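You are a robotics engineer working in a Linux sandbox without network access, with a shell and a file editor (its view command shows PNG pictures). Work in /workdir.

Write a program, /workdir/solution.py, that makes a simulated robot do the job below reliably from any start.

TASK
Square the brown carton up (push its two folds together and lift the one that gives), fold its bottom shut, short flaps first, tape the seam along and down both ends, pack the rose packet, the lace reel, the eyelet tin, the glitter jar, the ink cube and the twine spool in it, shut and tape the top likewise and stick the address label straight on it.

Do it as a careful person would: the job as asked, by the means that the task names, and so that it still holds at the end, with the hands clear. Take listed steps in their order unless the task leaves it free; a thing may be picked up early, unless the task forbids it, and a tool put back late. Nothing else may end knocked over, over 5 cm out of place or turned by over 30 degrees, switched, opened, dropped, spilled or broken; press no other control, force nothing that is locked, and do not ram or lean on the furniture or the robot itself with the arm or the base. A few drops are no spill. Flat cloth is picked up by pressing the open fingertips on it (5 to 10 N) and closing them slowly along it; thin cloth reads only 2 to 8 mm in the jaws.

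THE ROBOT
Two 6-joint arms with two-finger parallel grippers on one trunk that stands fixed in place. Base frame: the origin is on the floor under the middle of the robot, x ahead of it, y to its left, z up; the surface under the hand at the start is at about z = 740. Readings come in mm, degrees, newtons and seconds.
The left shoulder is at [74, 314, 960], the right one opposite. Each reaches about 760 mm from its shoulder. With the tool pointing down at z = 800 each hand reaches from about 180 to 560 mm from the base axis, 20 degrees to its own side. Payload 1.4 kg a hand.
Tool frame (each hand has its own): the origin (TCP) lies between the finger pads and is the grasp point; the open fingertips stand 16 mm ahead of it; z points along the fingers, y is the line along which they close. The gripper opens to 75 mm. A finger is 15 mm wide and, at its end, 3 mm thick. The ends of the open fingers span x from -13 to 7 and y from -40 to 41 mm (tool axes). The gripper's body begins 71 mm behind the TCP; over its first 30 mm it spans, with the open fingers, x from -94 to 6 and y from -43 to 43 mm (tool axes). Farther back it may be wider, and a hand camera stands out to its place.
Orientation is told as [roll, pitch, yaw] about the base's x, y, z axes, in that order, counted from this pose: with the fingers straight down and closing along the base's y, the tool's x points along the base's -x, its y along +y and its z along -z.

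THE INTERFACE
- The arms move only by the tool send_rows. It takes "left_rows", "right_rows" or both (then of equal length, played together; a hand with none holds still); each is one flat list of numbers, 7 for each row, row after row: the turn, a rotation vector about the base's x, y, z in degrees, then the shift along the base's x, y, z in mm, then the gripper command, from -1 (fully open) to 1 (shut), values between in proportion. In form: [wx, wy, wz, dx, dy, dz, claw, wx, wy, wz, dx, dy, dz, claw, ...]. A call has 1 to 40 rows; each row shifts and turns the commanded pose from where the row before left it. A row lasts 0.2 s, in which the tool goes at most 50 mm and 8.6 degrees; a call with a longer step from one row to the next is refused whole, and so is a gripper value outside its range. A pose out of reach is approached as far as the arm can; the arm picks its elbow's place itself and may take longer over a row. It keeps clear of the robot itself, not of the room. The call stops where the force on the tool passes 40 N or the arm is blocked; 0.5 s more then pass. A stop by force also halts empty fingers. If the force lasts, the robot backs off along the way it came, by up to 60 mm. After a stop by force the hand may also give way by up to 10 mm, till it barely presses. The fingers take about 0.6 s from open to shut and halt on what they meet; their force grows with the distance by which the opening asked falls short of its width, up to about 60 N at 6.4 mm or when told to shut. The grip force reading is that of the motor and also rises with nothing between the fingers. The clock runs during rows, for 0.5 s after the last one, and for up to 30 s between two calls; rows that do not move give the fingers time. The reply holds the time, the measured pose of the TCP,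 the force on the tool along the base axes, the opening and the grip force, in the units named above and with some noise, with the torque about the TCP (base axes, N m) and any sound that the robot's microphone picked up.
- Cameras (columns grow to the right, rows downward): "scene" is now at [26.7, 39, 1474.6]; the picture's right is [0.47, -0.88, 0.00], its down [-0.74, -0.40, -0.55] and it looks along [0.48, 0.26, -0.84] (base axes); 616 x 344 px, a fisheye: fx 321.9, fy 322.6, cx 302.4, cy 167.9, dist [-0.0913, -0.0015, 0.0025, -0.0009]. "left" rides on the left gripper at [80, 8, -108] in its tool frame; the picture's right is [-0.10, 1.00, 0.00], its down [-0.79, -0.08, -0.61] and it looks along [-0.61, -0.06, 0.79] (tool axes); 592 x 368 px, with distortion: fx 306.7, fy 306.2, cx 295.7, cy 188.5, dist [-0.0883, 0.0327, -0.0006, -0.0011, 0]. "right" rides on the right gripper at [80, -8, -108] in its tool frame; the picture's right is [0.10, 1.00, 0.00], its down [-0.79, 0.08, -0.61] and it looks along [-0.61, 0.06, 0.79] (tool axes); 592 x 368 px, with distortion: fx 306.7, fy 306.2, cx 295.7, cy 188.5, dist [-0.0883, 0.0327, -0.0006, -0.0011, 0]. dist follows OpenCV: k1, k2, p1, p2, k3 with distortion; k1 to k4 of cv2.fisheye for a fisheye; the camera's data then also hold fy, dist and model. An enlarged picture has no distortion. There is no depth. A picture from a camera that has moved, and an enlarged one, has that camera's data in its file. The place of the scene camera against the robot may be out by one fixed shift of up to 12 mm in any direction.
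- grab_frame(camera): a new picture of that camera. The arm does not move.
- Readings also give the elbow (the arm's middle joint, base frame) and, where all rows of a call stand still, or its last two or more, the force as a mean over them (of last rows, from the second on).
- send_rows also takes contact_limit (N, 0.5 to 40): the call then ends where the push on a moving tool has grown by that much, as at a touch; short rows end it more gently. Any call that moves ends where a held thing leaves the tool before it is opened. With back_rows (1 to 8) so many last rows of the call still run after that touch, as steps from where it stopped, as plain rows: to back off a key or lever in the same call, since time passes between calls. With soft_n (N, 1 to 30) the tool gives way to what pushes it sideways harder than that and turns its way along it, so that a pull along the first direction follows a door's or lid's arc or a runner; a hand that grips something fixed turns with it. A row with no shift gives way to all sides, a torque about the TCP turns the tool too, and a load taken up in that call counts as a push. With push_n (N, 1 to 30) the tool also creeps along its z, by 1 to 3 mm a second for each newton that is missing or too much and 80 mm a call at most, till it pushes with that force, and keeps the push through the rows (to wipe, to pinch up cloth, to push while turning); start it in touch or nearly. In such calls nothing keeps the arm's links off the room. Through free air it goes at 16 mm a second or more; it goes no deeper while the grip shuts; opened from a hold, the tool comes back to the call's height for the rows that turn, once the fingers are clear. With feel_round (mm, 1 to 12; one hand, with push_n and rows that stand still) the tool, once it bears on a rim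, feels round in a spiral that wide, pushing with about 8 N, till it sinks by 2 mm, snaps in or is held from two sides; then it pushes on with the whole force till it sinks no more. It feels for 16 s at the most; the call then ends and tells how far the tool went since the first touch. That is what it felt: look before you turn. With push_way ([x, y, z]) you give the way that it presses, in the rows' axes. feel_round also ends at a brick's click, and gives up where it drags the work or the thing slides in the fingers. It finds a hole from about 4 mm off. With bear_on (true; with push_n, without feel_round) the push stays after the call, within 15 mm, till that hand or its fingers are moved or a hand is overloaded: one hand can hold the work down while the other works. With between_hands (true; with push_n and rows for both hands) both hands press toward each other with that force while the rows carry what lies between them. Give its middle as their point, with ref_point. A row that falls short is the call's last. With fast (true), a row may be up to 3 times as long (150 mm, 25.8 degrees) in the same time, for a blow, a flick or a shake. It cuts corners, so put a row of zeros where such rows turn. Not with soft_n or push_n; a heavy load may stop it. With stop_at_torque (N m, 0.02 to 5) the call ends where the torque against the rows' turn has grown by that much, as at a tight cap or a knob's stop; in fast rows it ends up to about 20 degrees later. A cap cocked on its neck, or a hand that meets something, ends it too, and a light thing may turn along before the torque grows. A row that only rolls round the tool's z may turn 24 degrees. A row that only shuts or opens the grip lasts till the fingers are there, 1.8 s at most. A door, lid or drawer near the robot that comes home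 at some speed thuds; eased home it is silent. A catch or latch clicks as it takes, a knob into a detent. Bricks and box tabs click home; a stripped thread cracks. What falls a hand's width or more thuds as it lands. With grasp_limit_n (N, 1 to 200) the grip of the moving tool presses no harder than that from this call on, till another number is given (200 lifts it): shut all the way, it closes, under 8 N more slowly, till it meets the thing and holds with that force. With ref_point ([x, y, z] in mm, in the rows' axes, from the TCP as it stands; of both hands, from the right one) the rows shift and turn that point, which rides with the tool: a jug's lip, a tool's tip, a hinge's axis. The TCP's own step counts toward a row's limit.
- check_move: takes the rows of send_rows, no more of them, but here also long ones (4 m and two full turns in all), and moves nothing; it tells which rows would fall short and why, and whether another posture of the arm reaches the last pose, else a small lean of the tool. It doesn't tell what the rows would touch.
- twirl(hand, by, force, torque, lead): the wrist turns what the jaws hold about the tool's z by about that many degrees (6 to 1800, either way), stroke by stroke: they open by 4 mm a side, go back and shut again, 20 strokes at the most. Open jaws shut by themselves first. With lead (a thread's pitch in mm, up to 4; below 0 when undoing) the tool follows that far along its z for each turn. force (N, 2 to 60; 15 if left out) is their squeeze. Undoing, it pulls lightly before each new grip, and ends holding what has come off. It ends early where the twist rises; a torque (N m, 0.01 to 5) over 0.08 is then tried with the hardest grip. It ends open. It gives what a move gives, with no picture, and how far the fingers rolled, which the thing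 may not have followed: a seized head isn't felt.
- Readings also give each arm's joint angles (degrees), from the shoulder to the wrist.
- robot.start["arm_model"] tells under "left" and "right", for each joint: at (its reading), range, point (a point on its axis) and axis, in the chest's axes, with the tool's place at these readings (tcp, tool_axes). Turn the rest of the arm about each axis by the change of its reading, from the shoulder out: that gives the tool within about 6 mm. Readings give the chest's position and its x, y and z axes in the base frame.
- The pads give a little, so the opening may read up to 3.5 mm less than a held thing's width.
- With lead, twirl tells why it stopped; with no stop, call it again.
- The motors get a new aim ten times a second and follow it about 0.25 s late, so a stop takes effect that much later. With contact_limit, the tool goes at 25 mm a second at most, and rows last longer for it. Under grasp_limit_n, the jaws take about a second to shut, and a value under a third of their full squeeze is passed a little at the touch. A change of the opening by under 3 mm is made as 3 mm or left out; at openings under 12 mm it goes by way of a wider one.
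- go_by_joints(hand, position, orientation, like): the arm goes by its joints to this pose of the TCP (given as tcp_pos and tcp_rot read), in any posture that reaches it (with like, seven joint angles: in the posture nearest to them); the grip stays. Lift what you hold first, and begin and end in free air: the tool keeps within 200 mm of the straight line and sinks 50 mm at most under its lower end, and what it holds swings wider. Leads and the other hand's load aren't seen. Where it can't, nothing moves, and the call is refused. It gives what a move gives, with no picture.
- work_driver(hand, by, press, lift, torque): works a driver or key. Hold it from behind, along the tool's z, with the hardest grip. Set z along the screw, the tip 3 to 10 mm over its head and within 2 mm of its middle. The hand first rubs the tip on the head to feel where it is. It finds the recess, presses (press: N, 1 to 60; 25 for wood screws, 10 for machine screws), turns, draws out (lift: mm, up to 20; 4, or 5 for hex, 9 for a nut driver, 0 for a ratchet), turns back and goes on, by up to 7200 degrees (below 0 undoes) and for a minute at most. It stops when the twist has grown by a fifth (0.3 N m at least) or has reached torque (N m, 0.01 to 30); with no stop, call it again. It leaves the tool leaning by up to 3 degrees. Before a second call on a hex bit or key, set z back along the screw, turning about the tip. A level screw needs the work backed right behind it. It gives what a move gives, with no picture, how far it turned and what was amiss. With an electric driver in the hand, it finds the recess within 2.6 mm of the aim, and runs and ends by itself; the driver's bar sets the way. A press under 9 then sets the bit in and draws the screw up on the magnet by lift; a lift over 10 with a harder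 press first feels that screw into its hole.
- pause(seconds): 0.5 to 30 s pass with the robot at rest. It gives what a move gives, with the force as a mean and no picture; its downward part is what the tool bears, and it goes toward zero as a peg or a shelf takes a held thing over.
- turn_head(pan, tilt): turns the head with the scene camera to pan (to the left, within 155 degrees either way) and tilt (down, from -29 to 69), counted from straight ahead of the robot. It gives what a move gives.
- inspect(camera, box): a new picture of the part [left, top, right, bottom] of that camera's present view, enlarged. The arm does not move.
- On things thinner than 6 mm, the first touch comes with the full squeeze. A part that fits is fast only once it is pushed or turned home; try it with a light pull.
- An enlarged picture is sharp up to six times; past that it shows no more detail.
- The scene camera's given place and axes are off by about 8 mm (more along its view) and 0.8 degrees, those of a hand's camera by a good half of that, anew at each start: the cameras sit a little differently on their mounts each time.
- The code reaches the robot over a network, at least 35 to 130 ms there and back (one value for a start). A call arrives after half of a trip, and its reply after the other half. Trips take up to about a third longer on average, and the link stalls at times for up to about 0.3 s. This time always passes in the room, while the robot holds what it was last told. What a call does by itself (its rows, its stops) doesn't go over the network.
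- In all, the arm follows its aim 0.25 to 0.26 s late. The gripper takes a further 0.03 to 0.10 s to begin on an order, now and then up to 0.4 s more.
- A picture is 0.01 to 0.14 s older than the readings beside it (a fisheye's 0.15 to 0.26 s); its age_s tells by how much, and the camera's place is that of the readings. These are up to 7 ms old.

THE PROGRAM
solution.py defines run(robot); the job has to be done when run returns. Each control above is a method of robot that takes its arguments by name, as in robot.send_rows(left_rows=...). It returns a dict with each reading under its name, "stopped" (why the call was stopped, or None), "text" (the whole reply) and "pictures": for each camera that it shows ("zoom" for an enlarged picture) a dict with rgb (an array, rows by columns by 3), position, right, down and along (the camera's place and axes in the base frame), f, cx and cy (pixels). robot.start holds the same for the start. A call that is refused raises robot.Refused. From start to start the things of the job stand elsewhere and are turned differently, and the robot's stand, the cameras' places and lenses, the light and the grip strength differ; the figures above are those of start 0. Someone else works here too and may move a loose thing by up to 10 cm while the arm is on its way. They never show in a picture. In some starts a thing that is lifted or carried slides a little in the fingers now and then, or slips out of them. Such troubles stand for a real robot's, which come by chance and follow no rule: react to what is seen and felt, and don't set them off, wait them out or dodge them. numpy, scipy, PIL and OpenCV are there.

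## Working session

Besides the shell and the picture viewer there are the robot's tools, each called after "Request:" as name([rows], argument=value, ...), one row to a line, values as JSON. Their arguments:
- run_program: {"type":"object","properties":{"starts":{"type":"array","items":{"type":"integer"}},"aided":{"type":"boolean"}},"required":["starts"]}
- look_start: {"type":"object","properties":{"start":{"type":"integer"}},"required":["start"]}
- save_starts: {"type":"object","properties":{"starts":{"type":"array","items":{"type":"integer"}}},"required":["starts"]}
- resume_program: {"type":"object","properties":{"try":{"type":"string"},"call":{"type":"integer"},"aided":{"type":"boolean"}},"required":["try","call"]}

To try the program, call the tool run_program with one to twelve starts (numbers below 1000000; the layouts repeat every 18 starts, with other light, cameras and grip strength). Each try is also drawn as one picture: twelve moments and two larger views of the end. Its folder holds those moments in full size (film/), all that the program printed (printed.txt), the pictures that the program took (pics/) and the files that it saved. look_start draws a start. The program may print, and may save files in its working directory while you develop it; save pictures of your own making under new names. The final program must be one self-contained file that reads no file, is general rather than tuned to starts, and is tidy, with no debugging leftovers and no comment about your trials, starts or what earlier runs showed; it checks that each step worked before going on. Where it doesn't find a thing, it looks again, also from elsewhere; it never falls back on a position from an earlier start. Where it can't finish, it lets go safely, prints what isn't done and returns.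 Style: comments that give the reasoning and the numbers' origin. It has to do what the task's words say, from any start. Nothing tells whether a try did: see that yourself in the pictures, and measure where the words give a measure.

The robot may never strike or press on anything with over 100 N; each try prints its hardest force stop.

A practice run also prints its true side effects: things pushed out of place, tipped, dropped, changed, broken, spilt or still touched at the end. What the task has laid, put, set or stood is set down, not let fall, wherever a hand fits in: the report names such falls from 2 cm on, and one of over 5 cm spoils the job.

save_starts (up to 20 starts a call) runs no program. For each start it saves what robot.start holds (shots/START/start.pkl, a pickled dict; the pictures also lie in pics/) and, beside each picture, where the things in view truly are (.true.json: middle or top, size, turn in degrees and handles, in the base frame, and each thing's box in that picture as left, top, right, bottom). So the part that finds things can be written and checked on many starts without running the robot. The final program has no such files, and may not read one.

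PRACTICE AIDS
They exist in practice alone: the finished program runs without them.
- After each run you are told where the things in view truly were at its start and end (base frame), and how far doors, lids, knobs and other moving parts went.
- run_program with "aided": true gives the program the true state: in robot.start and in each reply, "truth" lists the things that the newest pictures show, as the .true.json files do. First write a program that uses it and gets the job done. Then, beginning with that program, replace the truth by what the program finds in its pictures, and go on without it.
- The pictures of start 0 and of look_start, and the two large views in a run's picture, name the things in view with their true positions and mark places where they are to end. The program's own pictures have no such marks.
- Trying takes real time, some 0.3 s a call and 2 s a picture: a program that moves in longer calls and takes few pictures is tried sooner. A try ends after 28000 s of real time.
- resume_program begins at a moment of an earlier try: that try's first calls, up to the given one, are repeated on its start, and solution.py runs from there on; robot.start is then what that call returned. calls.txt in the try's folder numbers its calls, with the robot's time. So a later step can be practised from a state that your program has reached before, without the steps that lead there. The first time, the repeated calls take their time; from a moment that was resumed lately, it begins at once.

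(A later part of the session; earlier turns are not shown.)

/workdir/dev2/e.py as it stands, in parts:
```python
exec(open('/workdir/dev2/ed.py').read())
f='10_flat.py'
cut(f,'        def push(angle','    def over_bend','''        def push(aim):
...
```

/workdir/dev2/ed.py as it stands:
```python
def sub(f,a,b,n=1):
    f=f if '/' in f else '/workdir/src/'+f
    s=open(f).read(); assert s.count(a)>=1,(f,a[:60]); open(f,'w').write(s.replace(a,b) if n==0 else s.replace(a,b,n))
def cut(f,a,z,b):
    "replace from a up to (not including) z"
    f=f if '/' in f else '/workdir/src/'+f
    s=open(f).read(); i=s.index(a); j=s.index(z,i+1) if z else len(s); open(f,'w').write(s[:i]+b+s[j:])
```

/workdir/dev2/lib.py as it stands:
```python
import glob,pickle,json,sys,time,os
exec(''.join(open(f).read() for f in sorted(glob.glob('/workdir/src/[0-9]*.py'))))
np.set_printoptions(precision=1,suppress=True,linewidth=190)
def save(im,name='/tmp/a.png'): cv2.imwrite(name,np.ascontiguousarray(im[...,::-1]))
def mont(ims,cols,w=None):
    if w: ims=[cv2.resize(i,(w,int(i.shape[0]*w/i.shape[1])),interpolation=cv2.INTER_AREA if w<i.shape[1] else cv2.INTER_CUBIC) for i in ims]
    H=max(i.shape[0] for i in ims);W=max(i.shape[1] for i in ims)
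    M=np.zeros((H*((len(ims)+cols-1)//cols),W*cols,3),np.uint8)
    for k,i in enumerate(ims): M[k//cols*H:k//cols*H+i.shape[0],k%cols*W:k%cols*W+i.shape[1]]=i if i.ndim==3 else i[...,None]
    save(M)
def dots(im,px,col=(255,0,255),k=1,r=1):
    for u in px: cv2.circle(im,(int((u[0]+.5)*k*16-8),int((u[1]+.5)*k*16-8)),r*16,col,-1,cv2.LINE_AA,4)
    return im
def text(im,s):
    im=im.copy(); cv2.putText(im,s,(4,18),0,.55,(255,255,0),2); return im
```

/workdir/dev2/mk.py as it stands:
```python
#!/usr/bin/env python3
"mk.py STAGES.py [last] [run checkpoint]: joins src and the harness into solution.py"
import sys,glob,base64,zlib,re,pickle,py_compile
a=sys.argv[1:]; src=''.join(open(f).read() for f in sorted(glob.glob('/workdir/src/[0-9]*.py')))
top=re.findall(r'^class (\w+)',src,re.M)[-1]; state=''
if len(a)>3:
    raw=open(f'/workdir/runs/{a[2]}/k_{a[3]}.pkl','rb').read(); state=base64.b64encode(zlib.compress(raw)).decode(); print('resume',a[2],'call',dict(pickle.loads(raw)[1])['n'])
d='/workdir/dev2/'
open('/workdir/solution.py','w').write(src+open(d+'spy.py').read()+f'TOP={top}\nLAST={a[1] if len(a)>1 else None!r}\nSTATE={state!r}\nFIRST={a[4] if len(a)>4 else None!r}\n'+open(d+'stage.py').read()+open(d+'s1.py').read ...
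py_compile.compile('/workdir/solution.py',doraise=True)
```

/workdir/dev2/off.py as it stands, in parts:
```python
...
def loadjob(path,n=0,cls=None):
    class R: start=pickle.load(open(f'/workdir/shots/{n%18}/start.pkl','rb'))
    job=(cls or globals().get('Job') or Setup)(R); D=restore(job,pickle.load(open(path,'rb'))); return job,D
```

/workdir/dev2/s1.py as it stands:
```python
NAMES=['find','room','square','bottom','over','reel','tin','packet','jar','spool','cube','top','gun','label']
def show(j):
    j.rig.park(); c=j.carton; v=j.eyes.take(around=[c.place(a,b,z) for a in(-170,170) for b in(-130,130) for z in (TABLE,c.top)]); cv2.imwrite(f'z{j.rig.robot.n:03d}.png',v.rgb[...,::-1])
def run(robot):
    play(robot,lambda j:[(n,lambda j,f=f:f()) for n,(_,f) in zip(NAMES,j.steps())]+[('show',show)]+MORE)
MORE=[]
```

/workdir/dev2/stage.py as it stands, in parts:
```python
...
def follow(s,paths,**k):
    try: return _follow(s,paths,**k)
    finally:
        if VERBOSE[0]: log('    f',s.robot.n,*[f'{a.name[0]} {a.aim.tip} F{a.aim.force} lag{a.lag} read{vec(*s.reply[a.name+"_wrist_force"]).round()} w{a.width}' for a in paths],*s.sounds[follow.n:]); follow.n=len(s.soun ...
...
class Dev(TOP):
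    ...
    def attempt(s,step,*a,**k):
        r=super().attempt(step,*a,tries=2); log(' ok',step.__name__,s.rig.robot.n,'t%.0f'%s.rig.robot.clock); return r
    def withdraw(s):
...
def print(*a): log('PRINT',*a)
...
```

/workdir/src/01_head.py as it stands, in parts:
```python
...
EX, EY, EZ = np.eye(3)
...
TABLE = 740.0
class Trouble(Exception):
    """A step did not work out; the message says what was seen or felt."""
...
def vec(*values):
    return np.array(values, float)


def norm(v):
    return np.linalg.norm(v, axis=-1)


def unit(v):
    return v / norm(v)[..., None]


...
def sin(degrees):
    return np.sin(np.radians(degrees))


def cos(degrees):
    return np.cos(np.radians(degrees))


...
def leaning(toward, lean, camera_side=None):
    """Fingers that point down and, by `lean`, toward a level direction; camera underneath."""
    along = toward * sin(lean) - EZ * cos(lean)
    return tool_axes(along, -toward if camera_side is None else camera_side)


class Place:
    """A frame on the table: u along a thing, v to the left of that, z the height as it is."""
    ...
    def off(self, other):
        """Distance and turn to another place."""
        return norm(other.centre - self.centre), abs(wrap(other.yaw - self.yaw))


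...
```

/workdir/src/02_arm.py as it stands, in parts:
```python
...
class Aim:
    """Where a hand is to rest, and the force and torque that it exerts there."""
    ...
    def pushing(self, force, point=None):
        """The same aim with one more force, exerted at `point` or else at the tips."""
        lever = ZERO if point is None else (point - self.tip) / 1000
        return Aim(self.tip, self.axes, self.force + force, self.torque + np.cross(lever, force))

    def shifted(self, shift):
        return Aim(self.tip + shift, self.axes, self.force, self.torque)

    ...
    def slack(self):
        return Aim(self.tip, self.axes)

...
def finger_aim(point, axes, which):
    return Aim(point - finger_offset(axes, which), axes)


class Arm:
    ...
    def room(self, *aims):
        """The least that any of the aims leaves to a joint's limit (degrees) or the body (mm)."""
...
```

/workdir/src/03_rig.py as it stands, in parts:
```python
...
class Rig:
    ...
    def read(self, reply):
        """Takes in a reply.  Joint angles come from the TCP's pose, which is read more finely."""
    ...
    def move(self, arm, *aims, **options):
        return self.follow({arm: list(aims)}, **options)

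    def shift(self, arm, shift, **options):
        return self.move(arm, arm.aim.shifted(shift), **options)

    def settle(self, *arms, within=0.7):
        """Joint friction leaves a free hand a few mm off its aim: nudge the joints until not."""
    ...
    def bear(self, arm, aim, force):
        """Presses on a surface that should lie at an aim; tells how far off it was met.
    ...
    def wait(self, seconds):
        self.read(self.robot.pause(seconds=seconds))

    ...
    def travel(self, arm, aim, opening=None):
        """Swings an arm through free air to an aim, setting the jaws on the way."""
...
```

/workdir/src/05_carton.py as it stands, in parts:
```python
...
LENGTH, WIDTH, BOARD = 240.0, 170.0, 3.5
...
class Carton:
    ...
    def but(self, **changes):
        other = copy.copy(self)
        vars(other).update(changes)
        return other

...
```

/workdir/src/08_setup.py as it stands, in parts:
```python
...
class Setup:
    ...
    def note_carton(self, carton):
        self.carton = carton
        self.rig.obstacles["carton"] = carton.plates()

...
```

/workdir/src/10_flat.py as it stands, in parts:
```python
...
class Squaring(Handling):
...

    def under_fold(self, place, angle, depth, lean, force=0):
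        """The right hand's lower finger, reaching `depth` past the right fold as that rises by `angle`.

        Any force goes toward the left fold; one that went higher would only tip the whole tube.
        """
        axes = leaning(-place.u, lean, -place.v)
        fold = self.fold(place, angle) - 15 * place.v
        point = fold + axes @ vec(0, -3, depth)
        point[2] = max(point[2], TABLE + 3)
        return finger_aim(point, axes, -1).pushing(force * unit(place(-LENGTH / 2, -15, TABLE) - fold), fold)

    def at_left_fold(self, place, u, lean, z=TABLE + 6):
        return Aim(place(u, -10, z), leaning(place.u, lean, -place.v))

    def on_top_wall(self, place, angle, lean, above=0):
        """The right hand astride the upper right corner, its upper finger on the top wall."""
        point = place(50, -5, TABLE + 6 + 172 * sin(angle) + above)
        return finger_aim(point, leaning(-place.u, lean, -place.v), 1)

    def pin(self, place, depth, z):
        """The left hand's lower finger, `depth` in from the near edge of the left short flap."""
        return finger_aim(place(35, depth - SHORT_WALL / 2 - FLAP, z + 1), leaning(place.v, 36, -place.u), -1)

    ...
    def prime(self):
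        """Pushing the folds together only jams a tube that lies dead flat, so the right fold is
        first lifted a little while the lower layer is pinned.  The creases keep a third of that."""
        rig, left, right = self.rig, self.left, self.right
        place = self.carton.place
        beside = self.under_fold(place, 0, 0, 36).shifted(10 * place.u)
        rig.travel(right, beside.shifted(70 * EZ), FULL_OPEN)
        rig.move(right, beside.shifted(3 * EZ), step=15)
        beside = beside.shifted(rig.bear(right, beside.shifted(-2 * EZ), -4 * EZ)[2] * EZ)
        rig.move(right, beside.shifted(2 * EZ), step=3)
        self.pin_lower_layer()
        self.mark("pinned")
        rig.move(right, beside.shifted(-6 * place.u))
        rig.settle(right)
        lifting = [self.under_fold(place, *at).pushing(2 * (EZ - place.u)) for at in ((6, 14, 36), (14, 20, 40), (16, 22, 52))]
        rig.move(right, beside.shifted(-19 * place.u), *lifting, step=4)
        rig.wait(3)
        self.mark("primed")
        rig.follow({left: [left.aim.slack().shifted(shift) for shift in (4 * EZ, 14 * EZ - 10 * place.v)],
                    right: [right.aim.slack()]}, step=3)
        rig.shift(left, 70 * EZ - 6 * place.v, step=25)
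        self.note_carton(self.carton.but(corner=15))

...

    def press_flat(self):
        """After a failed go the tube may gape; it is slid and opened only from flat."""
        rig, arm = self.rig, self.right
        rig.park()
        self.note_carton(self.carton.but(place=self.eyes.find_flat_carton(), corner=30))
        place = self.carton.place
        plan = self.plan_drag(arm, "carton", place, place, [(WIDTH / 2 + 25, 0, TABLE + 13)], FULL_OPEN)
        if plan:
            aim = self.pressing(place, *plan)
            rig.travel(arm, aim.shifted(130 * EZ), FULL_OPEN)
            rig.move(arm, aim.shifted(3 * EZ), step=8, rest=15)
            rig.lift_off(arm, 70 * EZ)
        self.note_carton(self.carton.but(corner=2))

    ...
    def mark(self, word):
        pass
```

```bash
cd /workdir; cat src/05_carton.py src/08_setup.py src/09_handling.py src/15_job.py; ls runs | tail -20
```

```text
# ----------------------------------------------------------------------------- the carton

# Measured in pictures: inner length and width, the board, the walls' heights and the flaps.
LENGTH, WIDTH, BOARD = 240.0, 170.0, 3.5
LONG_WALL, SHORT_WALL, FLAP = 101.0, 94.0, 86.5
FLAP_SLIT = 3.0                       # each flap ends this far short of the corners


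class Carton:
    """The carton as twelve plates.

    Lying, its place is the middle of the wall that it lies on, with u from the left fold to
    the right one and the bottom flaps at -v.  Standing, its place is its middle, u along it.
    `corner` is the angle between the walls at the left fold, `short` and `long` are how far
    the upper flaps are folded in; the lower ones are open or shut.
    """

    def __init__(self, place, lying=False, corner=90.0, shut_below=False, short=(0, 0), long=(0, 0)):
        self.place, self.lying, self.corner, self.shut_below = place, lying, corner, shut_below
        self.short, self.long = tuple(short), tuple(long)

    def but(self, **changes):
        other = copy.copy(self)
        vars(other).update(changes)
        return other

    def varied(self, values):
        """Changed in x, y, yaw, the corner, the two short flaps and the two long ones."""
        return self.but(place=self.place.moved(values), corner=self.corner + values[3],
                        short=tuple(self.short + values[4:6]), long=tuple(self.long + values[6:8]))

    @property
    def middle(self):
        """Height of the middle of the standing carton's walls."""
        return TABLE + LONG_WALL / 2 + (BOARD / 2 if self.shut_below else FLAP)

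    @property
    def rim(self):
        """Height of the hinges of the upper long flaps."""
        return self.middle + LONG_WALL / 2

    @property
    def top(self):
        return self.rim + BOARD / 2

    def plates(self):
        u, v = self.place.u, self.place.v
        if self.lying:
            tube, side = -v, u * cos(self.corner) + EZ * sin(self.corner)
            first = self.place(-LENGTH / 2, 0, TABLE + BOARD)
        else:
            tube, side = EZ, u * cos(self.corner) + v * sin(self.corner)
            first = self.place(0, 0, self.middle) - u * LENGTH / 2 - side * WIDTH / 2
        corners = first + np.cumsum([ZERO, u * LENGTH, side * WIDTH, -u * LENGTH], 0)
        plates = []
        for i, folded in enumerate((self.long[0], self.short[1], self.long[1], self.short[0])):
            edge = corners[(i + 1) % 4] - corners[i]
            along, height = unit(edge), (LONG_WALL, SHORT_WALL)[i % 2]
            outward = np.cross(along, tube)
            centre = corners[i] + edge / 2 + outward * BOARD / 2
            plates.append(Block(centre, np.c_[along, tube, outward], (norm(edge) / 2, height / 2, BOARD / 2)))
            for end, angle in ((1, folded), (-1, 90 * self.shut_below)):
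                way = end * tube * cos(angle) - outward * sin(angle)
                plates.append(Block(centre + end * tube * height / 2 + way * FLAP / 2,
                                    np.c_[along, way, np.cross(along, way)],
                                    (norm(edge) / 2 - FLAP_SLIT, FLAP / 2, BOARD / 2)))
        return plates


def on_plates(plates, rows):
    """Rows of plate number, point, tangent and normal, taken from the plates' frames to the base's."""
    numbers = rows[:, 0].astype(int)
    axes = np.array([plate.axes for plate in plates])[numbers]
    points, tangents, normals = np.einsum("nij,nkj->kni", axes, rows[:, 1:].reshape(-1, 3, 3))
    return points + np.array([plate.centre for plate in plates])[numbers], tangents, normals


# ---------------------------------------------------------------------------- getting ready

class Setup:
    """What the robot knows of the table, and how it comes to know it."""

    def __init__(self, robot):
        self.rig = Rig(robot)
        self.eyes = Eyes(self.rig)
        self.left, self.right = self.rig.arms
        *self.items, self.gun, self.label = things_of_the_job()
        self.carton = None

    def attempt(self, step, *args, tries=3):
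        """Does a step; if it fails, gets the hands clear and tries again."""
        for left in reversed(range(tries)):
            try:
                return step(*args)
            except Trouble as trouble:
                print(f"At {self.rig.reply['clock']:.0f} s: {trouble}.")
                self.withdraw()
                if not left:
                    raise

    def withdraw(self):
        """Lets go of any flap, backs both hands off the way they point, and parks them."""
        rig = self.rig
        for arm in rig.arms[::-1]:                              # the left hand tends to be the one that holds
            if 1.5 < arm.width < 6:
                rig.grip(arm, 35)
            arm.cargo = arm.cargo[:0]
            rig.back_off(arm)
        for arm in rig.arms * 2:                                # one may have to wait for the other
            with contextlib.suppress(Trouble):
                rig.park(arm)

    def note(self, thing, place):
        """Remembers where a thing lies, or with None that it has left the table."""
        thing.place = place
        self.rig.obstacles[thing.name] = thing.blocks() if place else []

    def note_carton(self, carton):
        self.carton = carton
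        self.rig.obstacles["carton"] = carton.plates()

    def calibrate(self):
        """Both hands look at the flat carton from many postures; that shows their errors."""
        rig, eyes = self.rig, self.eyes
        rig.park()
        rig.read(rig.robot.turn_head(**HEAD))
        eyes.latest.clear()
        rig.obstacles["back"] = [Block(vec(900, 0, 900), np.eye(3), (340, 900, 300))]
        place = eyes.find_flat_carton()
        halves = [[place(u + a, b, TABLE) for a in (-135, 135) for b in (-165, 165)] for u in (-15, 185)]
        views = [eyes.take(around=half) for half in halves]
        outline, normals = flat_outline()
        beside = place.centre + ((outline + 25 * normals) * (1, 1, 0) + TABLE * EZ) @ place.axes.T
        for arm in rig.arms:
            for joints in eyes.viewpoints(arm, place, 15):
                try:
                    rig.travel(arm, Aim(*arm.chain(joints)[:2]), FULL_OPEN)
                except Trouble:
                    continue                                    # one view less does no harm
                views.append(eyes.take(arm))
            rig.park(arm)
            eyes.learn_table([view for view in views if view.arm is arm], beside)
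        if place.off(eyes.find_flat_carton())[0] > 8:
            raise Trouble("the carton was moved while the cameras looked at it")
        self.views = views
        self.note_carton(Carton(eyes.calibrate(views, place), lying=True, corner=2))
        for arm in rig.arms:
            rig.forget_aim(arm, told=arm.told)

    def survey(self):
        """Finds everything on the table."""
        rig, eyes = self.rig, self.eyes
        rig.park()
        view = self.view = eyes.survey()
        known = self.carton.plates()
        searches = [(self.gun, vec(390, -500, 0), (220, 260), (-45, 55)), (self.label, vec(650, -280, 0), (190, 240), None)]
        for thing, centre, reach, yaws in searches + [(item, vec(470, 70, 0), (290, 420), None) for item in self.items]:
            self.note(thing, eyes.find(view, thing, centre, reach, yaws, taken=known))
            if thing.place is None:
                raise Trouble(f"the {thing.name} is not to be seen")
            if thing is not self.label:
                known += thing.blocks()
        rig.terrain = Terrain(eyes, view, known)
        # The instruction card leans back from about 70 mm behind the label's middle.
        rig.obstacles["back"] = [Block(vec(self.label.place.centre[0] + 255, 0, 880), np.eye(3), (200, 900, 140))]


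# ------------------------------------------------------------------- handling small things

GENTLE = 10                           # N: holds any of the six things and dents none
HOVER = 75                            # mm back from a grasp, where the hand's camera sees the thing


class Grasp:
    """How a hand holds a thing: it leans by `pitch` toward `yaw`, counted from the thing's own."""

    def __init__(self, arm, thing, yaw, pitch):
        self.arm, self.thing, self.yaw, self.pitch = arm, thing, yaw, pitch
        self.opening = min(thing.size[1] + 20, FULL_OPEN)

    def at(self, place, base=TABLE):
        """The aim with the thing standing at a place.  A high hold leaves room to its neighbours."""
        axes = leaning(heading(place.yaw + self.yaw), self.pitch)
        pads = place(0, 0, base + self.thing.height - 8)
        return Aim(pads + axes @ vec(3, 0, 9), axes)


class Handling(Setup):
    """Picks things up, sets them down and drags them."""

    def fits(self, arm, aims, opening, ignore=()):
        """Room that a hand has at some aims close to the table, to limits and to other things."""
        room = arm.room(*aims)
        if room > 0:
            joints = [arm.solve(aim.tip, aim.axes)[0] for aim in aims]
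            room = min(room, self.rig.gap(arm, joints, opening, TABLE - 8, ignore).min() + 3)
        return room

    def ease(self, grasp, place):
        aim = grasp.at(place)
        aims = aim, aim.back(HOVER), aim.shifted(50 * EZ)
        return self.fits(grasp.arm, aims, grasp.opening, [grasp.thing.name])

    def grasps(self, arm, thing, place, steepest_lean=45):
        """The best grasp for each lean that has one, the most upright and roomy first."""
        outward = yaw_of(place.centre - arm.points[0]) - place.yaw
        yaws = np.arange(0, 360, thing.symmetry) if thing.symmetry else outward + np.arange(-90, 91, 15)
        rated = []
        for pitch in range(-10, steepest_lean + 1, 5):
            options = [Grasp(arm, thing, yaw, pitch) for yaw in yaws]
            room, grasp = max(((min(self.ease(g, place), 12) - abs(wrap(g.yaw - outward)) / 90, g)
                               for g in options), key=lambda pair: pair[0])
            if room > 1:
                rated.append((room - abs(pitch) / 2, grasp))
        return [grasp for _, grasp in sorted(rated, key=lambda pair: -pair[0])]

    def look_for(self, thing):
        """Finds a thing anew with the scene camera, near its old place and then anywhere."""
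        self.rig.park()
        others = [block for name, blocks in self.rig.obstacles.items() if name != thing.name for block in blocks]
        near = [block.centre + vec(x, y, 0) for block in thing.blocks() for x in (-165, 165) for y in (-165, 165)]
        yaws = (thing.place.yaw - 20, thing.place.yaw + 20) if thing is self.gun else None
        place = (self.eyes.find(self.eyes.take(around=near), thing, thing.place.centre, 130, yaws, taken=others)
                 or self.eyes.find(self.eyes.survey(), thing, vec(470, -100, 0), (290, 600), taken=others))
        if place is None:
            raise Trouble(f"the {thing.name} is not to be seen")
        self.note(thing, place)

    def still_there(self, arm, thing):
        """Checks a thing's place with the hand's camera; False if it has been moved far."""
        old = thing.place
        yaws = (old.yaw - 12, old.yaw + 12) if thing.symmetry else None
        place = self.eyes.find(self.eyes.take(arm), thing, old.centre, 12, yaws)
        if place is None:
            self.look_for(thing)
            return False
        self.note(thing, place if thing.symmetry else Place(place.centre, old.yaw))
        return True

    def pick(self, grasp):
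        """Lifts a thing.  False, with the hand empty and clear, if the plan has to be made anew."""
        rig, arm, thing = self.rig, grasp.arm, grasp.thing
        rig.travel(arm, grasp.at(thing.place).back(HOVER), grasp.opening)
        if not self.still_there(arm, thing):
            return False
        aim = grasp.at(thing.place)
        rig.move(arm, aim.back(45))
        rig.settle(arm, within=1.5)
        if rig.move(arm, aim, may_stop=True, contact_limit=18):
            rig.grip(arm, 0, GENTLE)
            if self.holds(grasp) and rig.shift(arm, 50 * EZ, rest=1, may_stop=True) and self.holds(grasp):
                middle = (thing.place(0, 0, TABLE + thing.height / 2) - aim.tip) @ aim.axes
                arm.cargo = vec((*middle, thing.radius))
                self.rig.obstacles[thing.name] = []
                return True
        self.let_go(grasp)
        self.look_for(thing)
        return False

    def holds(self, grasp):
        return -7 < grasp.arm.width - grasp.thing.size[1] < 3

    def let_go(self, grasp, opening=None):
        arm = grasp.arm
        self.rig.grip(arm, opening or grasp.opening)
        arm.cargo = arm.cargo[:0]
        self.rig.move(arm, arm.aim.back(HOVER - 15) if arm.aim.tip[2] < TABLE + 40 else arm.aim)

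    def put(self, grasp, place):
        """Carries a held thing to a place on the table and sets it down."""
        rig, arm, aim = self.rig, grasp.arm, grasp.at(place)
        rig.travel(arm, aim.shifted(50 * EZ))
        rig.move(arm, aim.shifted(8 * EZ))
        rig.move(arm, aim.shifted(-EZ), step=3)
        self.let_go(grasp)
        self.note(grasp.thing, place)

    def pressing(self, place, spot, yaw, pitch):
        """The aim for both fingertips to lie on a spot (u, v, z) of a thing at a place."""
        axes = leaning(heading(place.yaw + yaw), pitch)
        return Aim(place(*spot) - 7 * axes[:, 0], axes)

    def plan_drag(self, arm, name, start, end, spots, opening):
        """The spot, yaw and lean with which a hand best drags a thing; None if there is none."""
        end = Place(end.centre, start.yaw + wrap(end.yaw - start.yaw))
        outward = np.mean([yaw_of(place.centre - arm.points[0]) - place.yaw for place in (start, end)])
        best = (2, None)
        for spot in spots:
            for pitch in (20, 30, 40):
                for yaw in outward + vec(0, -20, 20, -40, 40):
                    aims = [self.pressing(place, spot, yaw, pitch) for place in (start, end)]
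                    aims += [aims[0].toward(aims[1], 0.5)] + [aim.shifted(55 * EZ) for aim in aims]
                    rating = min(self.fits(arm, aims, opening, [name]), 15) - pitch / 20 + 2
                    if rating > best[0]:
                        best = rating, (spot, yaw, pitch)
        return best[1]

    def drag(self, arm, start, end, plan, opening, force):
        """Presses on a thing with both fingertips and slides it; they grip better than the table."""
        rig = self.rig
        first, last = (self.pressing(place, *plan) for place in (start, end))
        rig.move(arm, first.shifted(8 * EZ))
        rig.settle(arm, within=1.5)
        height = rig.bear(arm, first, -force * EZ)[2] * EZ
        pull = 0.4 * force * unit(last.tip - first.tip + 1e-6)
        rig.move(arm, *[aim.shifted(height).pushing(pull - force * EZ) for aim in (first, last)], step=8, rest=1)
        rig.push_home(arm, force)
        rig.lift_off(arm, 50 * EZ)

    def room_at(self, thing, points, radius):
        """Gaps that a disc at each of some points on the table leaves to everything else."""
        terrain = self.rig.terrain
        room = np.minimum(terrain.distance(points), terrain.read(terrain.to_edge, points) + 15)
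        for name, blocks in self.rig.obstacles.items():
            for block in blocks if name != thing.name else ():
                room = np.minimum(room, block.distance(points))
        return room - radius

    def plan_move(self, thing, keep_out):
        """A grasp, and a free place outside some blocks where the left hand can take it again."""
        spots = grid(np.arange(225, 680, 8), np.arange(0, 580, 8), [TABLE + 10]).reshape(-1, 3)
        radius = (thing.radius + thing.size[0] / 2) / 2
        room = self.room_at(thing, spots, radius)
        usable = (room > 16) & (np.min([block.distance(spots) for block in keep_out], 0) > thing.radius + 3)
        stretch = np.maximum(norm(at_height(self.left.points[0], TABLE) - spots) - 450, 0)
        # Just enough room for fingers is best: that leaves the most for the things to come.
        cost = np.abs(room - 30) * np.where(room < 30, 2, 0.1) + stretch / 5 + norm(spots - thing.place.centre) / 60
        spots = spots[usable][np.argsort(cost[usable])]
        for arm in self.rig.arms:
            near = spots[norm(spots - at_height(arm.points[0], TABLE)) < 620]
            for grasp in self.grasps(arm, thing, thing.place):
                for spot in near[:150:3]:
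                    for swing in (0, -30, 30, -60, 60):
                        place = Place(spot, yaw_of(spot - arm.points[0]) - grasp.yaw + swing)
                        if self.ease(grasp, place) > 4:
                            return grasp, place
        return None

    def plan_turn(self, thing):
        """For a box that lies too far off and askew: a drag after which a hand can take it."""
        for arm in sorted(self.rig.arms, key=lambda arm: norm(thing.place.centre - arm.points[0])):
            outward = yaw_of(thing.place.centre - arm.points[0])
            yaw = thing.place.yaw + wrap(outward - thing.place.yaw, thing.symmetry or 1)
            ends = thing.place(0, 0, TABLE + 10) + grid(np.arange(-90, 21, 10), np.arange(-90, 91, 10), [0]).reshape(-1, 3)
            ways = np.linspace(thing.place(0, 0, TABLE + 10), ends, 5)[1:]
            room = self.room_at(thing, ways, thing.radius)
            cost = norm(ends - arm.points[0]) / 8 - np.minimum(room[-1], 25) - 3 * np.minimum(room.min(0), 0)
            for end in ends[np.argsort(cost)[:6]]:
                place = Place(end, yaw)
                if self.grasps(arm, thing, place):
                    plan = self.plan_drag(arm, thing.name, thing.place, place, [(0, 0, TABLE + thing.height)], 30)
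                    if plan:
                        return arm, place, plan
        return None

    def move_aside(self, thing, keep_out):
        """Takes a thing to the left, out of some blocks.  False if there is no way to do it now."""
        for _ in range(5):
            move = self.plan_move(thing, keep_out)
            if move:
                self.rig.park(*[arm for arm in self.rig.arms if arm is not move[0].arm])
                if self.pick(move[0]):
                    self.put(*move)
                    return True
                continue
            twist = self.plan_turn(thing)
            if twist is None:
                return False
            arm, end, plan = twist
            self.rig.park(*[other for other in self.rig.arms if other is not arm])
            self.rig.travel(arm, self.pressing(thing.place, *plan).shifted(55 * EZ), 30)
            if self.still_there(arm, thing):
                self.drag(arm, thing.place, end, plan, 30, 5)
                self.note(thing, end)
                self.look_for(thing)
        return False


# -------------------------------------------------------------------------------- the job

class Job(Labelling):
    """Puts the steps in order.  Each begins with a look, so it can be tried again."""

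    def shut_and_tape(self, centre, lift):
        for deepest in (158, 163, 166):
            self.attempt(self.bring, 90, self.carton.place.centre, lift)
            self.attempt(self.fold_shorts, deepest)
            self.attempt(self.bring, 180, centre, lift)
            if self.attempt(self.tape_shut):
                return
        raise Trouble("the long flaps jam on the short ones")

    def turn_upright(self):
        self.attempt(self.turn_over)
        # Nearer than for taping, so that the hand reaches into it upright.
        self.attempt(self.bring, 90, vec(max(345, self.rig.terrain.near_edge + 65), max(self.work[1], -25), 0), 16)

    def steps(self):
        attempt = self.attempt
        return [("finding the things", lambda: (attempt(self.calibrate), attempt(self.survey))),
                ("making room", lambda: attempt(self.make_room)),
                ("squaring the carton up", lambda: (attempt(self.square_up, tries=4), attempt(self.stand_up))),
                ("shutting and taping the bottom", lambda: self.shut_and_tape(self.work, 16)),
                ("turning the carton over", self.turn_upright),
                *[(f"packing the {name}", lambda name=name: attempt(self.pack, name)) for name in PLACES],
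                # Filled, it is slid, not lifted; farther left, the gun gets down its lower near end.
                ("shutting and taping the top", lambda: self.shut_and_tape(vec(WORK_X + 12, 28, 0), 2)),
                ("putting the tape gun back", lambda: attempt(self.return_gun)),
                ("sticking the label on", lambda: attempt(self.stick_label))]


def run(robot):
    job = Job(robot)
    steps = job.steps()
    try:
        while steps:
            steps[0][1]()
            steps.pop(0)
        job.rig.park()
        print("The carton is packed, taped and labelled.")
    except Trouble as trouble:
        print(f"Giving up: {trouble}.  Not done: {', '.join(name for name, _ in steps)}.")
059_start0
060_start0
061_start0
062_start0
063_start0
064_start0
065_start0
066_start0
067_start0
068_start0
069_start0
070_start0
071_start0
072_start0
073_start1
073_start7
074_start1
074_start7
075_start1
075_start7
```

```bash
cd /workdir; cat dev2/off.py; cat src/11_fold.py
cat runs/075_start1/out.txt | cut -c1-220 | tail -40
```

```text
exec(open('/workdir/dev2/lib.py').read())
_src=open('/workdir/dev2/spy.py').read().replace("_out = open('out.txt', 'w')","_out=sys.stdout"); exec(_src)
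def load(path,n=0):
    class R: start=pickle.load(open(f'/workdir/shots/{n%18}/start.pkl','rb'))
    rig=Rig(R); eyes=(Eyes if 'Eyes' in globals() else Cameras)(rig)
    D=thaw(pickle.load(open(path,'rb')),{'left':rig.left,'right':rig.right,'@rig':rig,'@eyes':eyes,'@spy':R})
    return rig,eyes,D
def ring(place):
    o,n=flat_outline(); return place.centre+((o+n*25)*[1,1,0]+TABLE*EZ)@place.axes.T
NAMES=['rose packet','lace reel','eyelet tin','glitter jar','ink cube','twine spool']
def truth_map(t,place):
    "maps true xy/yaw into my frame, given the carton in both"
    d=place.yaw-t['yaw']; return lambda o,key='centre': Place(place.centre+turn(EZ,d)@(at_height(np.ravel(o[key]),0)-at_height(t['centre'],0)),o.get('yaw',0)+d)
def loadjob(path,n=0,cls=None):
    class R: start=pickle.load(open(f'/workdir/shots/{n%18}/start.pkl','rb'))
    job=(cls or globals().get('Job') or Setup)(R); D=restore(job,pickle.load(open(path,'rb'))); return job,D


# ------------------------------------------------------------- standing up, folding flaps

PINCH = 20                            # N on the board


class Folding(Squaring):
    """Stands the carton up, turns it and folds its upper flaps.

    A hand can only push a flap sideways, for the far flap is out of reach from behind.  So the
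    short flaps are folded with the carton crosswise, and the long ones after a quarter turn.
    """

    def pinch(self, aim, depth):
        """Takes a flap with the left hand."""
        rig, arm = self.rig, self.left
        rig.travel(arm, aim.back(depth), 48)
        rig.move(arm, aim.back(depth / 2))
        rig.settle(arm, within=1.5)
        rig.move(arm, aim)
        if not 1.5 < rig.grip(arm, 0, PINCH) < 6:
            self.unpinch(-depth * aim.axes[:, 2])
            raise Trouble("the fingers missed the carton's flap")

    def unpinch(self, retreat):
        self.rig.grip(self.left, 45)
        self.rig.shift(self.left, retreat)

    def stand_up(self):
        """Lifts the lying tube by its upper bottom flap and sets it on end, bottom up."""
        place, corner = self.carton.place, self.carton.corner
        middle = place(WIDTH / 2 * cos(corner), 0, TABLE + BOARD + WIDTH / 2)
        tip = place(20 + WIDTH * cos(corner), -110, TABLE + WIDTH * sin(corner) + 1.5 * BOARD)
        flat = tool_axes(place.v * cos(50) + place.u * sin(50), -place.u)      # in the flap's plane

        def carrying(tipped, share, lift):
            rotation = turn(EZ, share * (-90 - place.yaw)) @ turn(-place.u, tipped)
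            height = TABLE + (LONG_WALL / 2 + FLAP) * sin(tipped) + (WIDTH / 2 + BOARD) * cos(tipped) + lift
            centre = at_height(middle + share * (self.work - middle), height)
            return Aim(centre + rotation @ (tip - middle), rotation @ flat).pushing(1.1 * EZ, centre)

        # The hand cannot lie level here, so it bends the flap up till the tube follows.
        self.pinch(Aim(tip, turn(-place.u, 18) @ flat), 52)
        self.mark("pinched")
        stages = ((14, 0, 6), (25, 0.3, 15), (45, 0.7, 22), (65, 1, 22), (85, 1, 20), (90, 1, 15))
        self.rig.move(self.left, *[carrying(*stage) for stage in stages], step=12)
        self.rig.move(self.left, carrying(90, 1, 1).slack(), step=4)
        self.unpinch(42 * EZ + 50 * EY)
        self.note_carton(Carton(Place(self.work, -90), corner=corner))
        self.see_carton(self.carton, ["corner"])

    def on_flap(self, outward, hinge, radius, angle, lean, camera_side, force, away=0):
        """A shut hand on a flap that is folded in by `angle`, `radius` from its hinge."""
        along, normal = EZ * cos(angle) - outward * sin(angle), outward * cos(angle) + EZ * sin(angle)
        tip = hinge + radius * along + (4 + away) * normal
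        return Aim(tip, leaning(-outward, lean, camera_side)).pushing(-force * normal)

    def on_shorts(self, angles, away=0):
        carton, paths = self.carton, {}
        for arm in self.rig.arms:
            outward = carton.place.u * arm.side * np.sign(carton.place.u[1])
            hinge = carton.place(0, 0, carton.middle + SHORT_WALL / 2) + outward * (LENGTH + BOARD) / 2
            # The hand rights itself to stay off the rim, but leans enough to clear the other hand.
            paths[arm] = [self.on_flap(outward, hinge, 62, angle, np.interp(angle, (0, 90, 130, 150, 170), (55, 35, 30, 22, 12)),
                                       outward, 0 if away else np.interp(angle, (0, 60), (0, 3.5)),
                                       away + np.interp(angle, (100, 140), (0, 3))) for angle in angles]
        return paths

    def fold_shorts(self, deepest):
        """A crease keeps about 0.6 of the angle it was held at, so the flaps go far into the box."""
        rig = self.rig
        self.see_carton(self.carton)
        for arm, (aim,) in self.on_shorts([0], 40).items():
            rig.travel(arm, aim, 0)
        rig.follow(self.on_shorts([0, 15, 30, 45, 60, 75, 90, 105, 120, 135, 147, deepest]), step=7)
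        rig.wait(10)
        self.mark("shorts")
        rig.follow(self.on_shorts([147, 135, 120, 105, 90]), step=10)
        rig.follow(self.on_shorts([80, 60], 25), step=12)
        self.note_carton(self.carton.but(short=(92, 92)))

    def bring(self, yaw, centre, lift):
        """Takes the standing carton to a place, crosswise (yaw 90) or lengthwise (180).

        It is held by the long flap that is on the far side in the one, on the left in the other.
        """
        end = Place(centre, yaw)

        def holding(share, up):
            place = Place(start.centre + share * (end.centre - start.centre), start.yaw + share * (end.yaw - start.yaw))
            return Aim(place(20, -(WIDTH + BOARD) / 2, self.carton.rim + FLAP - 24 + up), leaning(-place.u, 50))

        for _ in range(3):
            seen = self.see_carton(self.carton).place
            start = Place(seen.centre, 135 + wrap(seen.yaw - 135, 180))
            distance, twist = start.off(end)
            if distance < 14 and twist < 6:
                return
            self.pinch(holding(0, 0), 75)
            self.rig.move(self.left, *[holding(share, lift) for share in np.linspace(0, 1, 7)], step=12)
            self.rig.move(self.left, holding(1, 0), step=4)
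            self.unpinch(42 * EZ + 50 * end.u)
            self.note_carton(self.carton.but(place=Place(end.centre, seen.yaw + end.yaw - start.yaw)))
        raise Trouble("the carton does not stay where it is put")

    def seam(self):
        """The carton's place with u pointing away from the robot."""
        return Place(self.carton.place.centre, wrap(self.carton.place.yaw, 180))

    def on_longs(self, angles, away=0):
        place, paths = self.seam(), {}
        for arm in self.rig.arms:
            outward = place.v * arm.side
            hinge = place(0, arm.side * (WIDTH + BOARD) / 2, self.carton.rim)
            paths[arm] = [self.on_flap(outward, hinge, 55, angle, np.interp(angle, (0, 90), (55, 40)), -place.u,
                                       0 if away else np.interp(angle, (0, 60, 80, 90), (0, 4, 6, 10)), away) for angle in angles]
        return paths

    def astride(self, across, above, force=0):
        """The left hand with one open finger on each long flap, near the robot's end of the seam."""
        place = self.seam()
        axes = leaning(heading(place.yaw - 35), 35)
        return Aim(place(-70, across, self.carton.top + 3 + above) + 3 * axes[:, 0], axes).pushing(-force * EZ)

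    def fold_longs(self):
        """The long flaps spring back, so the left hand ends up holding both.  False if they jam."""
        rig, left, right = self.rig, self.left, self.right
        for arm, (aim,) in self.on_longs([0], 40).items():
            rig.travel(arm, aim, 0)
        rig.follow(self.on_longs([0, 15, 30, 45, 60, 70, 80, 90]), step=6, rest=2)
        self.mark("longs")
        if max(arm.lag[2] for arm in rig.arms) > 7:
            rig.follow(self.on_longs([70, 45, 20], 15))
            return False
        rig.wait(3)
        rig.move(left, *self.on_longs([75, 60])[left], *self.on_longs([50], 35)[left], step=10)
        left.jaws = FULL_OPEN
        rig.move(left, self.astride(8, 80), step=20)
        rig.move(left, self.astride(8, 35), self.astride(0, 1), self.astride(0, 0, 14), step=5, rest=1)
        self.mark("astride")
        self.note_carton(self.carton.but(long=(90, 90), short=(90, 90)))
        rig.move(right, right.aim.slack().shifted(25 * EZ - 10 * self.seam().v), step=6)
        rig.shift(right, 40 * EZ - 120 * self.seam().v, step=25)
        return True
PRINT At 342 s: the carton does not look as it should.
 line 1751, in square_up  line 2450, in see_carton  line 1768, in see_carton
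  @ trouble 187 t342 [427.0, -93.0, 742.0] -87.0 0
  flat [431.2 -89. ] -86.9 [427.0, -93.0, 742.0]
  drag [431.2 -89. ] -86.9 [422. -10.] -90.0 (((110.0, -70, 753.0), np.float64(122.60731093426074), 20), 75.0, 8)
    f 197 r [ 372.6 -198.8  763.4] F[0. 0. 0.] lag[ 0.4 -0.5 -0.4] read[0. 0. 1.] w75.1
    f 198 r [ 372.6 -198.8  753.4] F[ 0.  0. -3.] lag[-0.7 -1.1  1.4] read[-2. -0. 17.] w75.1
    f 199 r [ 371.9 -199.9  754.8] F[ 0.  0. -8.] lag[0.8 0.3 0.7] read[-2. -1. 16.] w75.1
    f 200 r [ 357.5 -116.5  754.8] F[-0.6  3.1 -8. ] lag[ 5.3 -1.4  1.2] read[ 1. -6. 14.] w74.5
    f 201 r [ 357.5 -116.5  754.8] F[-2.3  3.9 -8. ] lag[ 5.7 -1.2  1.5] read[ 3. -3. 14.] w74.7
    f 202 r [ 357.5 -116.5  754.8] F[-4.1  4.6 -8. ] lag[6.6 0.7 1.8] read[ 3. -5. 14.] w75.1
    f 203 r [ 357.5 -116.5  754.8] F[-6.2  4.7 -8. ] lag[6.6 0.4 1.8] read[ 6. -4. 16.] w75.1
    f 204 r [ 357.5 -116.5  754.8] F[-8.2  4.8 -8. ] lag[ 6.6 -0.3  1.8] read[ 4. -4. 16.] w75.1
    f 205 r [ 364.1 -116.8  762.6] F[0. 0. 0.] lag[-0.1 -0.7 -3.4] read[-3. -1.  1.] w75.1
    f 206 r [ 364.1 -116.8  806.6] F[0. 0. 0.] lag[ 0.8 -0.5 -3.2] read[ 1.  0. -2.] w75.1
  flat [427.7  -8.7] -90.0 [424.0, -13.0, 742.0]
  @ pinned 227 t418 [427.0, -14.0, 742.0] -91.0 0 rw=2.2 lw=2.2 | l [-0.3 -1.5  0.8] F[ 0. -2. 13.] w74.2 | r [-0.2 -0.1 -2.2] F[ 0. -0. -0.] w75.1
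  @ primed 234 t430 [427.0, -13.0, 742.0] -91.0 0 rw=14.6 lw=14.6 | l [-0.1 -1.4  1.1] F[-1. -1. 14.] w74.3 | r [ 0.  -2.9 -3.4] F[-3.  0. -2.] w75.1
  @ stop 243 t446 [427.0, -11.0, 742.0] -91.0 0 rw=14.7 lw=14.7 | l [ 0.4 -0.   0.4] F[ 3. -0.  9.] w0.0 | r [-0.  -1.1 -2.1] F[ 0. -0. -0.] w75.1
  @ push 246 t451 [428.0, -10.0, 742.0] -90.0 0 rw=33.4 lw=33.4 | l [-0.2 -0.5  0.3] F[-0.  3.  9.] w0.0 | r [ 0.8 -2.8 -1.4] F[ 2. -9.  1.] w75.1
  @ upright 249 t459 [428.0, -11.0, 742.0] -90.0 0 lw=4.9 rw=4.9 | l [0.3 0.1 0.3] F[ 2.  1. 10.] w0.0 | r [ 0.5 -0.1 -0.7] F[ 0. -1. -1.] w75.1
  @ push 251 t461 [428.0, -11.0, 742.0] -90.0 0 lw=4.9 rw=4.9 | l [-0.1 -0.3  0.4] F[0. 4. 7.] w0.0 | r [ 1.7 22.9  4.7] F[ 2. -0. -0.] w75.1
  @ push 253 t463 [428.0, -11.0, 742.0] -90.0 0 lw=4.9 rw=4.9 | l [ 0.  -0.5  0.6] F[-1.  4.  6.] w0.0 | r [ 1.4 21.8  2.2] F[ 0. -0. -2.] w75.1
  @ push 255 t465 [428.0, -11.0, 742.0] -90.0 0 lw=4.9 rw=4.9 | l [ 0.1 -0.4  0.5] F[3. 4. 8.] w0.0 | r [ 1.6 16.1  1.9] F[-2.  1.  0.] w75.1
  @ push 257 t467 [428.0, -11.0, 742.0] -90.0 0 lw=4.9 | l [-0.2 -1.3  0.6] F[3. 3. 9.] w0.0 | r [ 0.5 10.8  0.4] F[1. 0. 0.] w75.1
  @ square 259 t470 [428.0, -15.0, 742.0] -90.0 0 lw=5.1 | l [ 0.  -4.6  2.7] F[0. 0. 0.] w0.0 | r [-0.3  5.1  1.9] F[-3. -2. -1.] w75.1
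  @ bent 261 t475 [430.0, -96.0, 742.0] -90.0 0 lw=5.3 | l [-0.4 -0.8  1.5] F[1. 1. 2.] w0.0 | r [-1.4  0.4  1.7] F[1. 1. 1.] w75.1
  @ held 266 t494 [430.0, -96.0, 742.0] -90.0 0 lw=5.3 | l [ 0.5 -0.1  1.6] F[-0. -1.  1.] w0.0 | r [ 0.8 -3.9 -4.6] F[ 0. -1. -0.] w75.1
PRINT At 508 s: the carton does not look as it should.
 line 1751, in square_up  line 2450, in see_carton  line 1768, in see_carton
  @ trouble 275 t508 [430.0, -96.0, 742.0] -90.0 0
  File "solution.py", line 2460, in attempt
  File "solution.py", line 1233, in attempt
  File "solution.py", line 1751, in square_up
  File "solution.py", line 2450, in see_carton
  File "solution.py", line 1768, in see_carton
<run_path>.Trouble: the carton does not look as it should
  @ fail 276 t508 [430.0, -96.0, 742.0] -90.0 0
== fail call 276 t508
real 549
```

```bash
cd /workdir; cp src/10_flat.py dev2/10_flat_before_ledge.py.txt; cat > /tmp/e1.py <<'E'
exec(open('/workdir/dev2/ed.py').read())
F='10_flat.py'
cut(F,'    def under_fold(','    def at_left_fold(','''    def under_fold(self, place, angle, depth, lean):
        """The right hand's lower finger, reaching `depth` past the right fold as that rises by `angle`."""
        axes = leaning(-place.u, lean, -place.v)
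        point = self.fold(place, angle) - 15 * place.v + axes @ vec(0, -3, depth)
        point[2] = max(point[2], TABLE + 3)
        return finger_aim(point, axes, -1)

    def cradle(self, place, angle, lean, force=0, depth=84):
        """The shut right hand with the right fold on the back of its upper finger, `depth` from the tip.

        The finger thickens to 26 mm, and 87 mm from the tip the palm stands out to 43 mm.  The fold
        cannot slide out of that corner, so it can be pushed at the left fold; a push that went any
        higher would only tip the whole tube.
        """
        axes = leaning(-place.u, lean, -place.v)
        fold = self.fold(place, angle) - 25 * place.v
        tip = fold + axes @ vec(0, -3 - min(3 + depth * sin(21), 26), depth + 14 * min(sin(lean), 0))
        tip[2] = max(tip[2], TABLE + 4)
        return Aim(tip, axes).pushing(force * unit(place(-LENGTH / 2, -25, TABLE) - fold), fold)

''')
cut(F,'    def on_top_wall(','    def pin(','')
cut(F,'        rig.follow({left: [left.aim.slack().shifted(shift) for shift in (4','    def press_flat(','''        rig.move(right, *[self.under_fold(place, *at) for at in ((12, 18, 40), (6, 12, 36))], beside.shifted(8 * place.u), step=5)
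        rig.move(left, *[left.aim.slack().shifted(shift) for shift in (4 * EZ, 14 * EZ - 10 * place.v)], step=3)
        rig.shift(left, 70 * EZ - 6 * place.v, step=25)
        self.note_carton(self.carton.but(corner=12))

    def push_folds_together(self):
        """The left hand stops the left fold, the right one pushes the right fold toward it and up."""
        rig, left, right = self.rig, self.left, self.right
        place = self.carton.place
        rig.travel(left, self.at_left_fold(place, -138, 25, TABLE + 100), 0)
        rig.move(left, self.at_left_fold(place, -138, 25, TABLE + 5), step=12)
        rig.settle(left)
        rig.move(left, self.at_left_fold(place, -124, 25, TABLE + 5).pushing(place.u), step=4)
        rig.bear(left, self.at_left_fold(place, -124, 25, TABLE + 1), -10 * EZ)
        stop = left.aim
        right.jaws = 0
        rig.move(right, self.cradle(place, 0, 46, depth=0).shifted(20 * place.u + 20 * EZ), step=6)
        rig.move(right, self.cradle(place, 0, 46, depth=0).shifted(10 * place.u), step=6)
        rig.settle(right)
        self.mark("stop")

        def push(*stage):
            aim = self.cradle(place, *stage)
            rig.follow({right: [aim], left: [stop.pushing(0.7 * norm(aim.force) * place.u)]}, step=5, rest=1)
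            self.mark("push")
            return right.lag @ place.u

        rig.move(right, *[self.cradle(place, angle, 46, 1, depth) for angle, depth in ((5, 12), (14, 35), (26, 60))], step=5)
        self.mark("ramp")
        # The first push is the hardest.  Still flat, the tube stops the hand 15 mm short.
        if all(push(36, 46, force) > 3 for force in (5, 10, 16, 24)):
            raise Trouble("the carton does not open")
        for stage in ((50, 38, 7), (65, 28, 7), (78, 20, 6)):
            push(*stage)
        rig.follow({right: [self.cradle(place, 90, 12, 6)],
                    left: [self.at_left_fold(place, -124, lean).pushing(3 * place.u) for lean in (30, 36)]}, step=6)
        self.mark("square")

    def over_bend(self):
        """Let go at 90 degrees, the tube falls back to 30.  Bent to its limit of 135, it keeps 90."""
        rig, left, right = self.rig, self.left, self.right
        # The left hand slides the lower wall along, while the right one holds the upper wall back and down.
        for angle, left_lean, lean in ((100, 45, 3), (110, 52, -6), (120, 58, -14)):
            place = Place(self.carton.place(-172 * cos(angle), 0, 0), self.carton.place.yaw)
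            rig.follow({right: [self.cradle(place, angle, lean, 4).pushing(-(angle - 90) / 6 * EZ, self.fold(place, angle))],
                        left: [self.at_left_fold(place, -124, left_lean).pushing(3 * place.u)]}, step=6)
            self.mark("bent")
        rig.follow({right: [self.cradle(place, 122, -15, 2).pushing(-8 * EZ, self.fold(place, 122))], left: [left.aim.slack()]})
        rig.shift(left, -30 * place.u + 8 * EZ, step=6)
        rig.move(left, self.at_left_fold(place, -236, 58, TABLE + 70), self.at_left_fold(place, -336, 30, TABLE + 180), step=25)
        self.mark("alone")
        rig.move(right, *[self.cradle(place, angle, lean, 2).pushing(-9 * EZ, self.fold(place, angle))
                          for angle, lean in ((128, -18), (135, -20))], step=5)
        rig.wait(12)
        self.mark("held")
        rig.move(right, *[self.cradle(place, angle, lean) for angle, lean in ((130, -20), (115, -12), (100, -3), (88, 5))], step=6)
        self.mark("freed")
        rig.shift(right, 25 * EZ + 25 * place.u, step=6)
        rig.move(right, Aim(right.aim.tip + 110 * EZ + 20 * place.u, leaning(place.v, 20)), step=25)
        self.note_carton(self.carton.but(place=place, corner=93))

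''')
E
python3 /tmp/e1.py; cat > /tmp/t.py <<'E'
exec(open('/workdir/dev2/off.py').read())
job,D=loadjob('/workdir/runs/075_start1/k_room.pkl',1)
R,L=job.right,job.left
for x,y in ((390,-30),(390,100),(420,-30),(420,40),(420,100),(450,-30),(450,100),(470,40)):
    P=Place(vec(x,y,0),-90); Q=Place(P(86,0,0),-90)
    a=[job.cradle(P,0,46,depth=0).shifted(20*P.u+20*EZ),job.cradle(P,0,46,depth=0).shifted(10*P.u),job.cradle(P,36,46,10),job.cradle(P,36,46,24),job.cradle(P,65,28,7),job.cradle(P,90,12,6),job.cradle(Q,120,-14,4).pushing(-5*EZ,job.fold(Q,120)),job.cradle(Q,135,-20,2).pushing(-9*EZ,job.fold(Q,135)),job.cradle(Q,88,5)]
    a.append(a[-1].shifted(25*EZ+25*P.u)); a.append(Aim(a[-1].tip+110*EZ+20*P.u,leaning(P.v,20)))
    print(x,y,[round(R.room(k)) for k in a],[round(L.room(k)) for k in (job.at_left_fold(Q,-124,58),job.at_left_fold(Q,-236,58,TABLE+70),job.at_left_fold(Q,-336,30,TABLE+180))])
E
python3 /tmp/t.py; cat dev2/lib.py | head -20
```

```text
390 -30 [25, 30, 42, 40, 47, 43, 33, 30, 38, 33, 32] [32, 27, 22]
390 100 [43, 42, 42, 41, 57, 40, 19, 10, 37, 33, 30] [27, 27, 7]
420 -30 [21, 26, 41, 40, 44, 39, 29, 26, 35, 30, 32] [32, 27, 19]
420 40 [35, 40, 41, 39, 49, 39, 23, 16, 35, 30, 31] [28, 28, 12]
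420 100 [43, 42, 42, 41, 53, 36, 14, 3, 34, 30, 30] [27, 24, 4]
450 -30 [17, 21, 36, 36, 39, 35, 25, 22, 31, 26, 31] [31, 27, 15]
450 100 [42, 42, 42, 41, 48, 29, 7, -10, 29, 26, 28] [27, 19, -1]
470 40 [28, 32, 41, 39, 42, 30, 14, 4, 28, 24, 29] [28, 28, 4]
import glob,pickle,json,sys,time,os
exec(''.join(open(f).read() for f in sorted(glob.glob('/workdir/src/[0-9]*.py'))))
np.set_printoptions(precision=1,suppress=True,linewidth=190)
def save(im,name='/tmp/a.png'): cv2.imwrite(name,np.ascontiguousarray(im[...,::-1]))
def mont(ims,cols,w=None):
    if w: ims=[cv2.resize(i,(w,int(i.shape[0]*w/i.shape[1])),interpolation=cv2.INTER_AREA if w<i.shape[1] else cv2.INTER_CUBIC) for i in ims]
    H=max(i.shape[0] for i in ims);W=max(i.shape[1] for i in ims)
    M=np.zeros((H*((len(ims)+cols-1)//cols),W*cols,3),np.uint8)
    for k,i in enumerate(ims): M[k//cols*H:k//cols*H+i.shape[0],k%cols*W:k%cols*W+i.shape[1]]=i if i.ndim==3 else i[...,None]
    save(M)
def dots(im,px,col=(255,0,255),k=1,r=1):
    for u in px: cv2.circle(im,(int((u[0]+.5)*k*16-8),int((u[1]+.5)*k*16-8)),r*16,col,-1,cv2.LINE_AA,4)
    return im
def text(im,s):
    im=im.copy(); cv2.putText(im,s,(4,18),0,.55,(255,255,0),2); return im
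```

```bash
cd /workdir; sed -i 's/tries=2); log/tries=TRIES); log/' dev2/stage.py; grep -q '^TRIES' dev2/stage.py || sed -i '1i TRIES=1' dev2/stage.py; dev2/mk.py s1.py square 075_start7 room
```

```text
resume 075_start7 call 135
```

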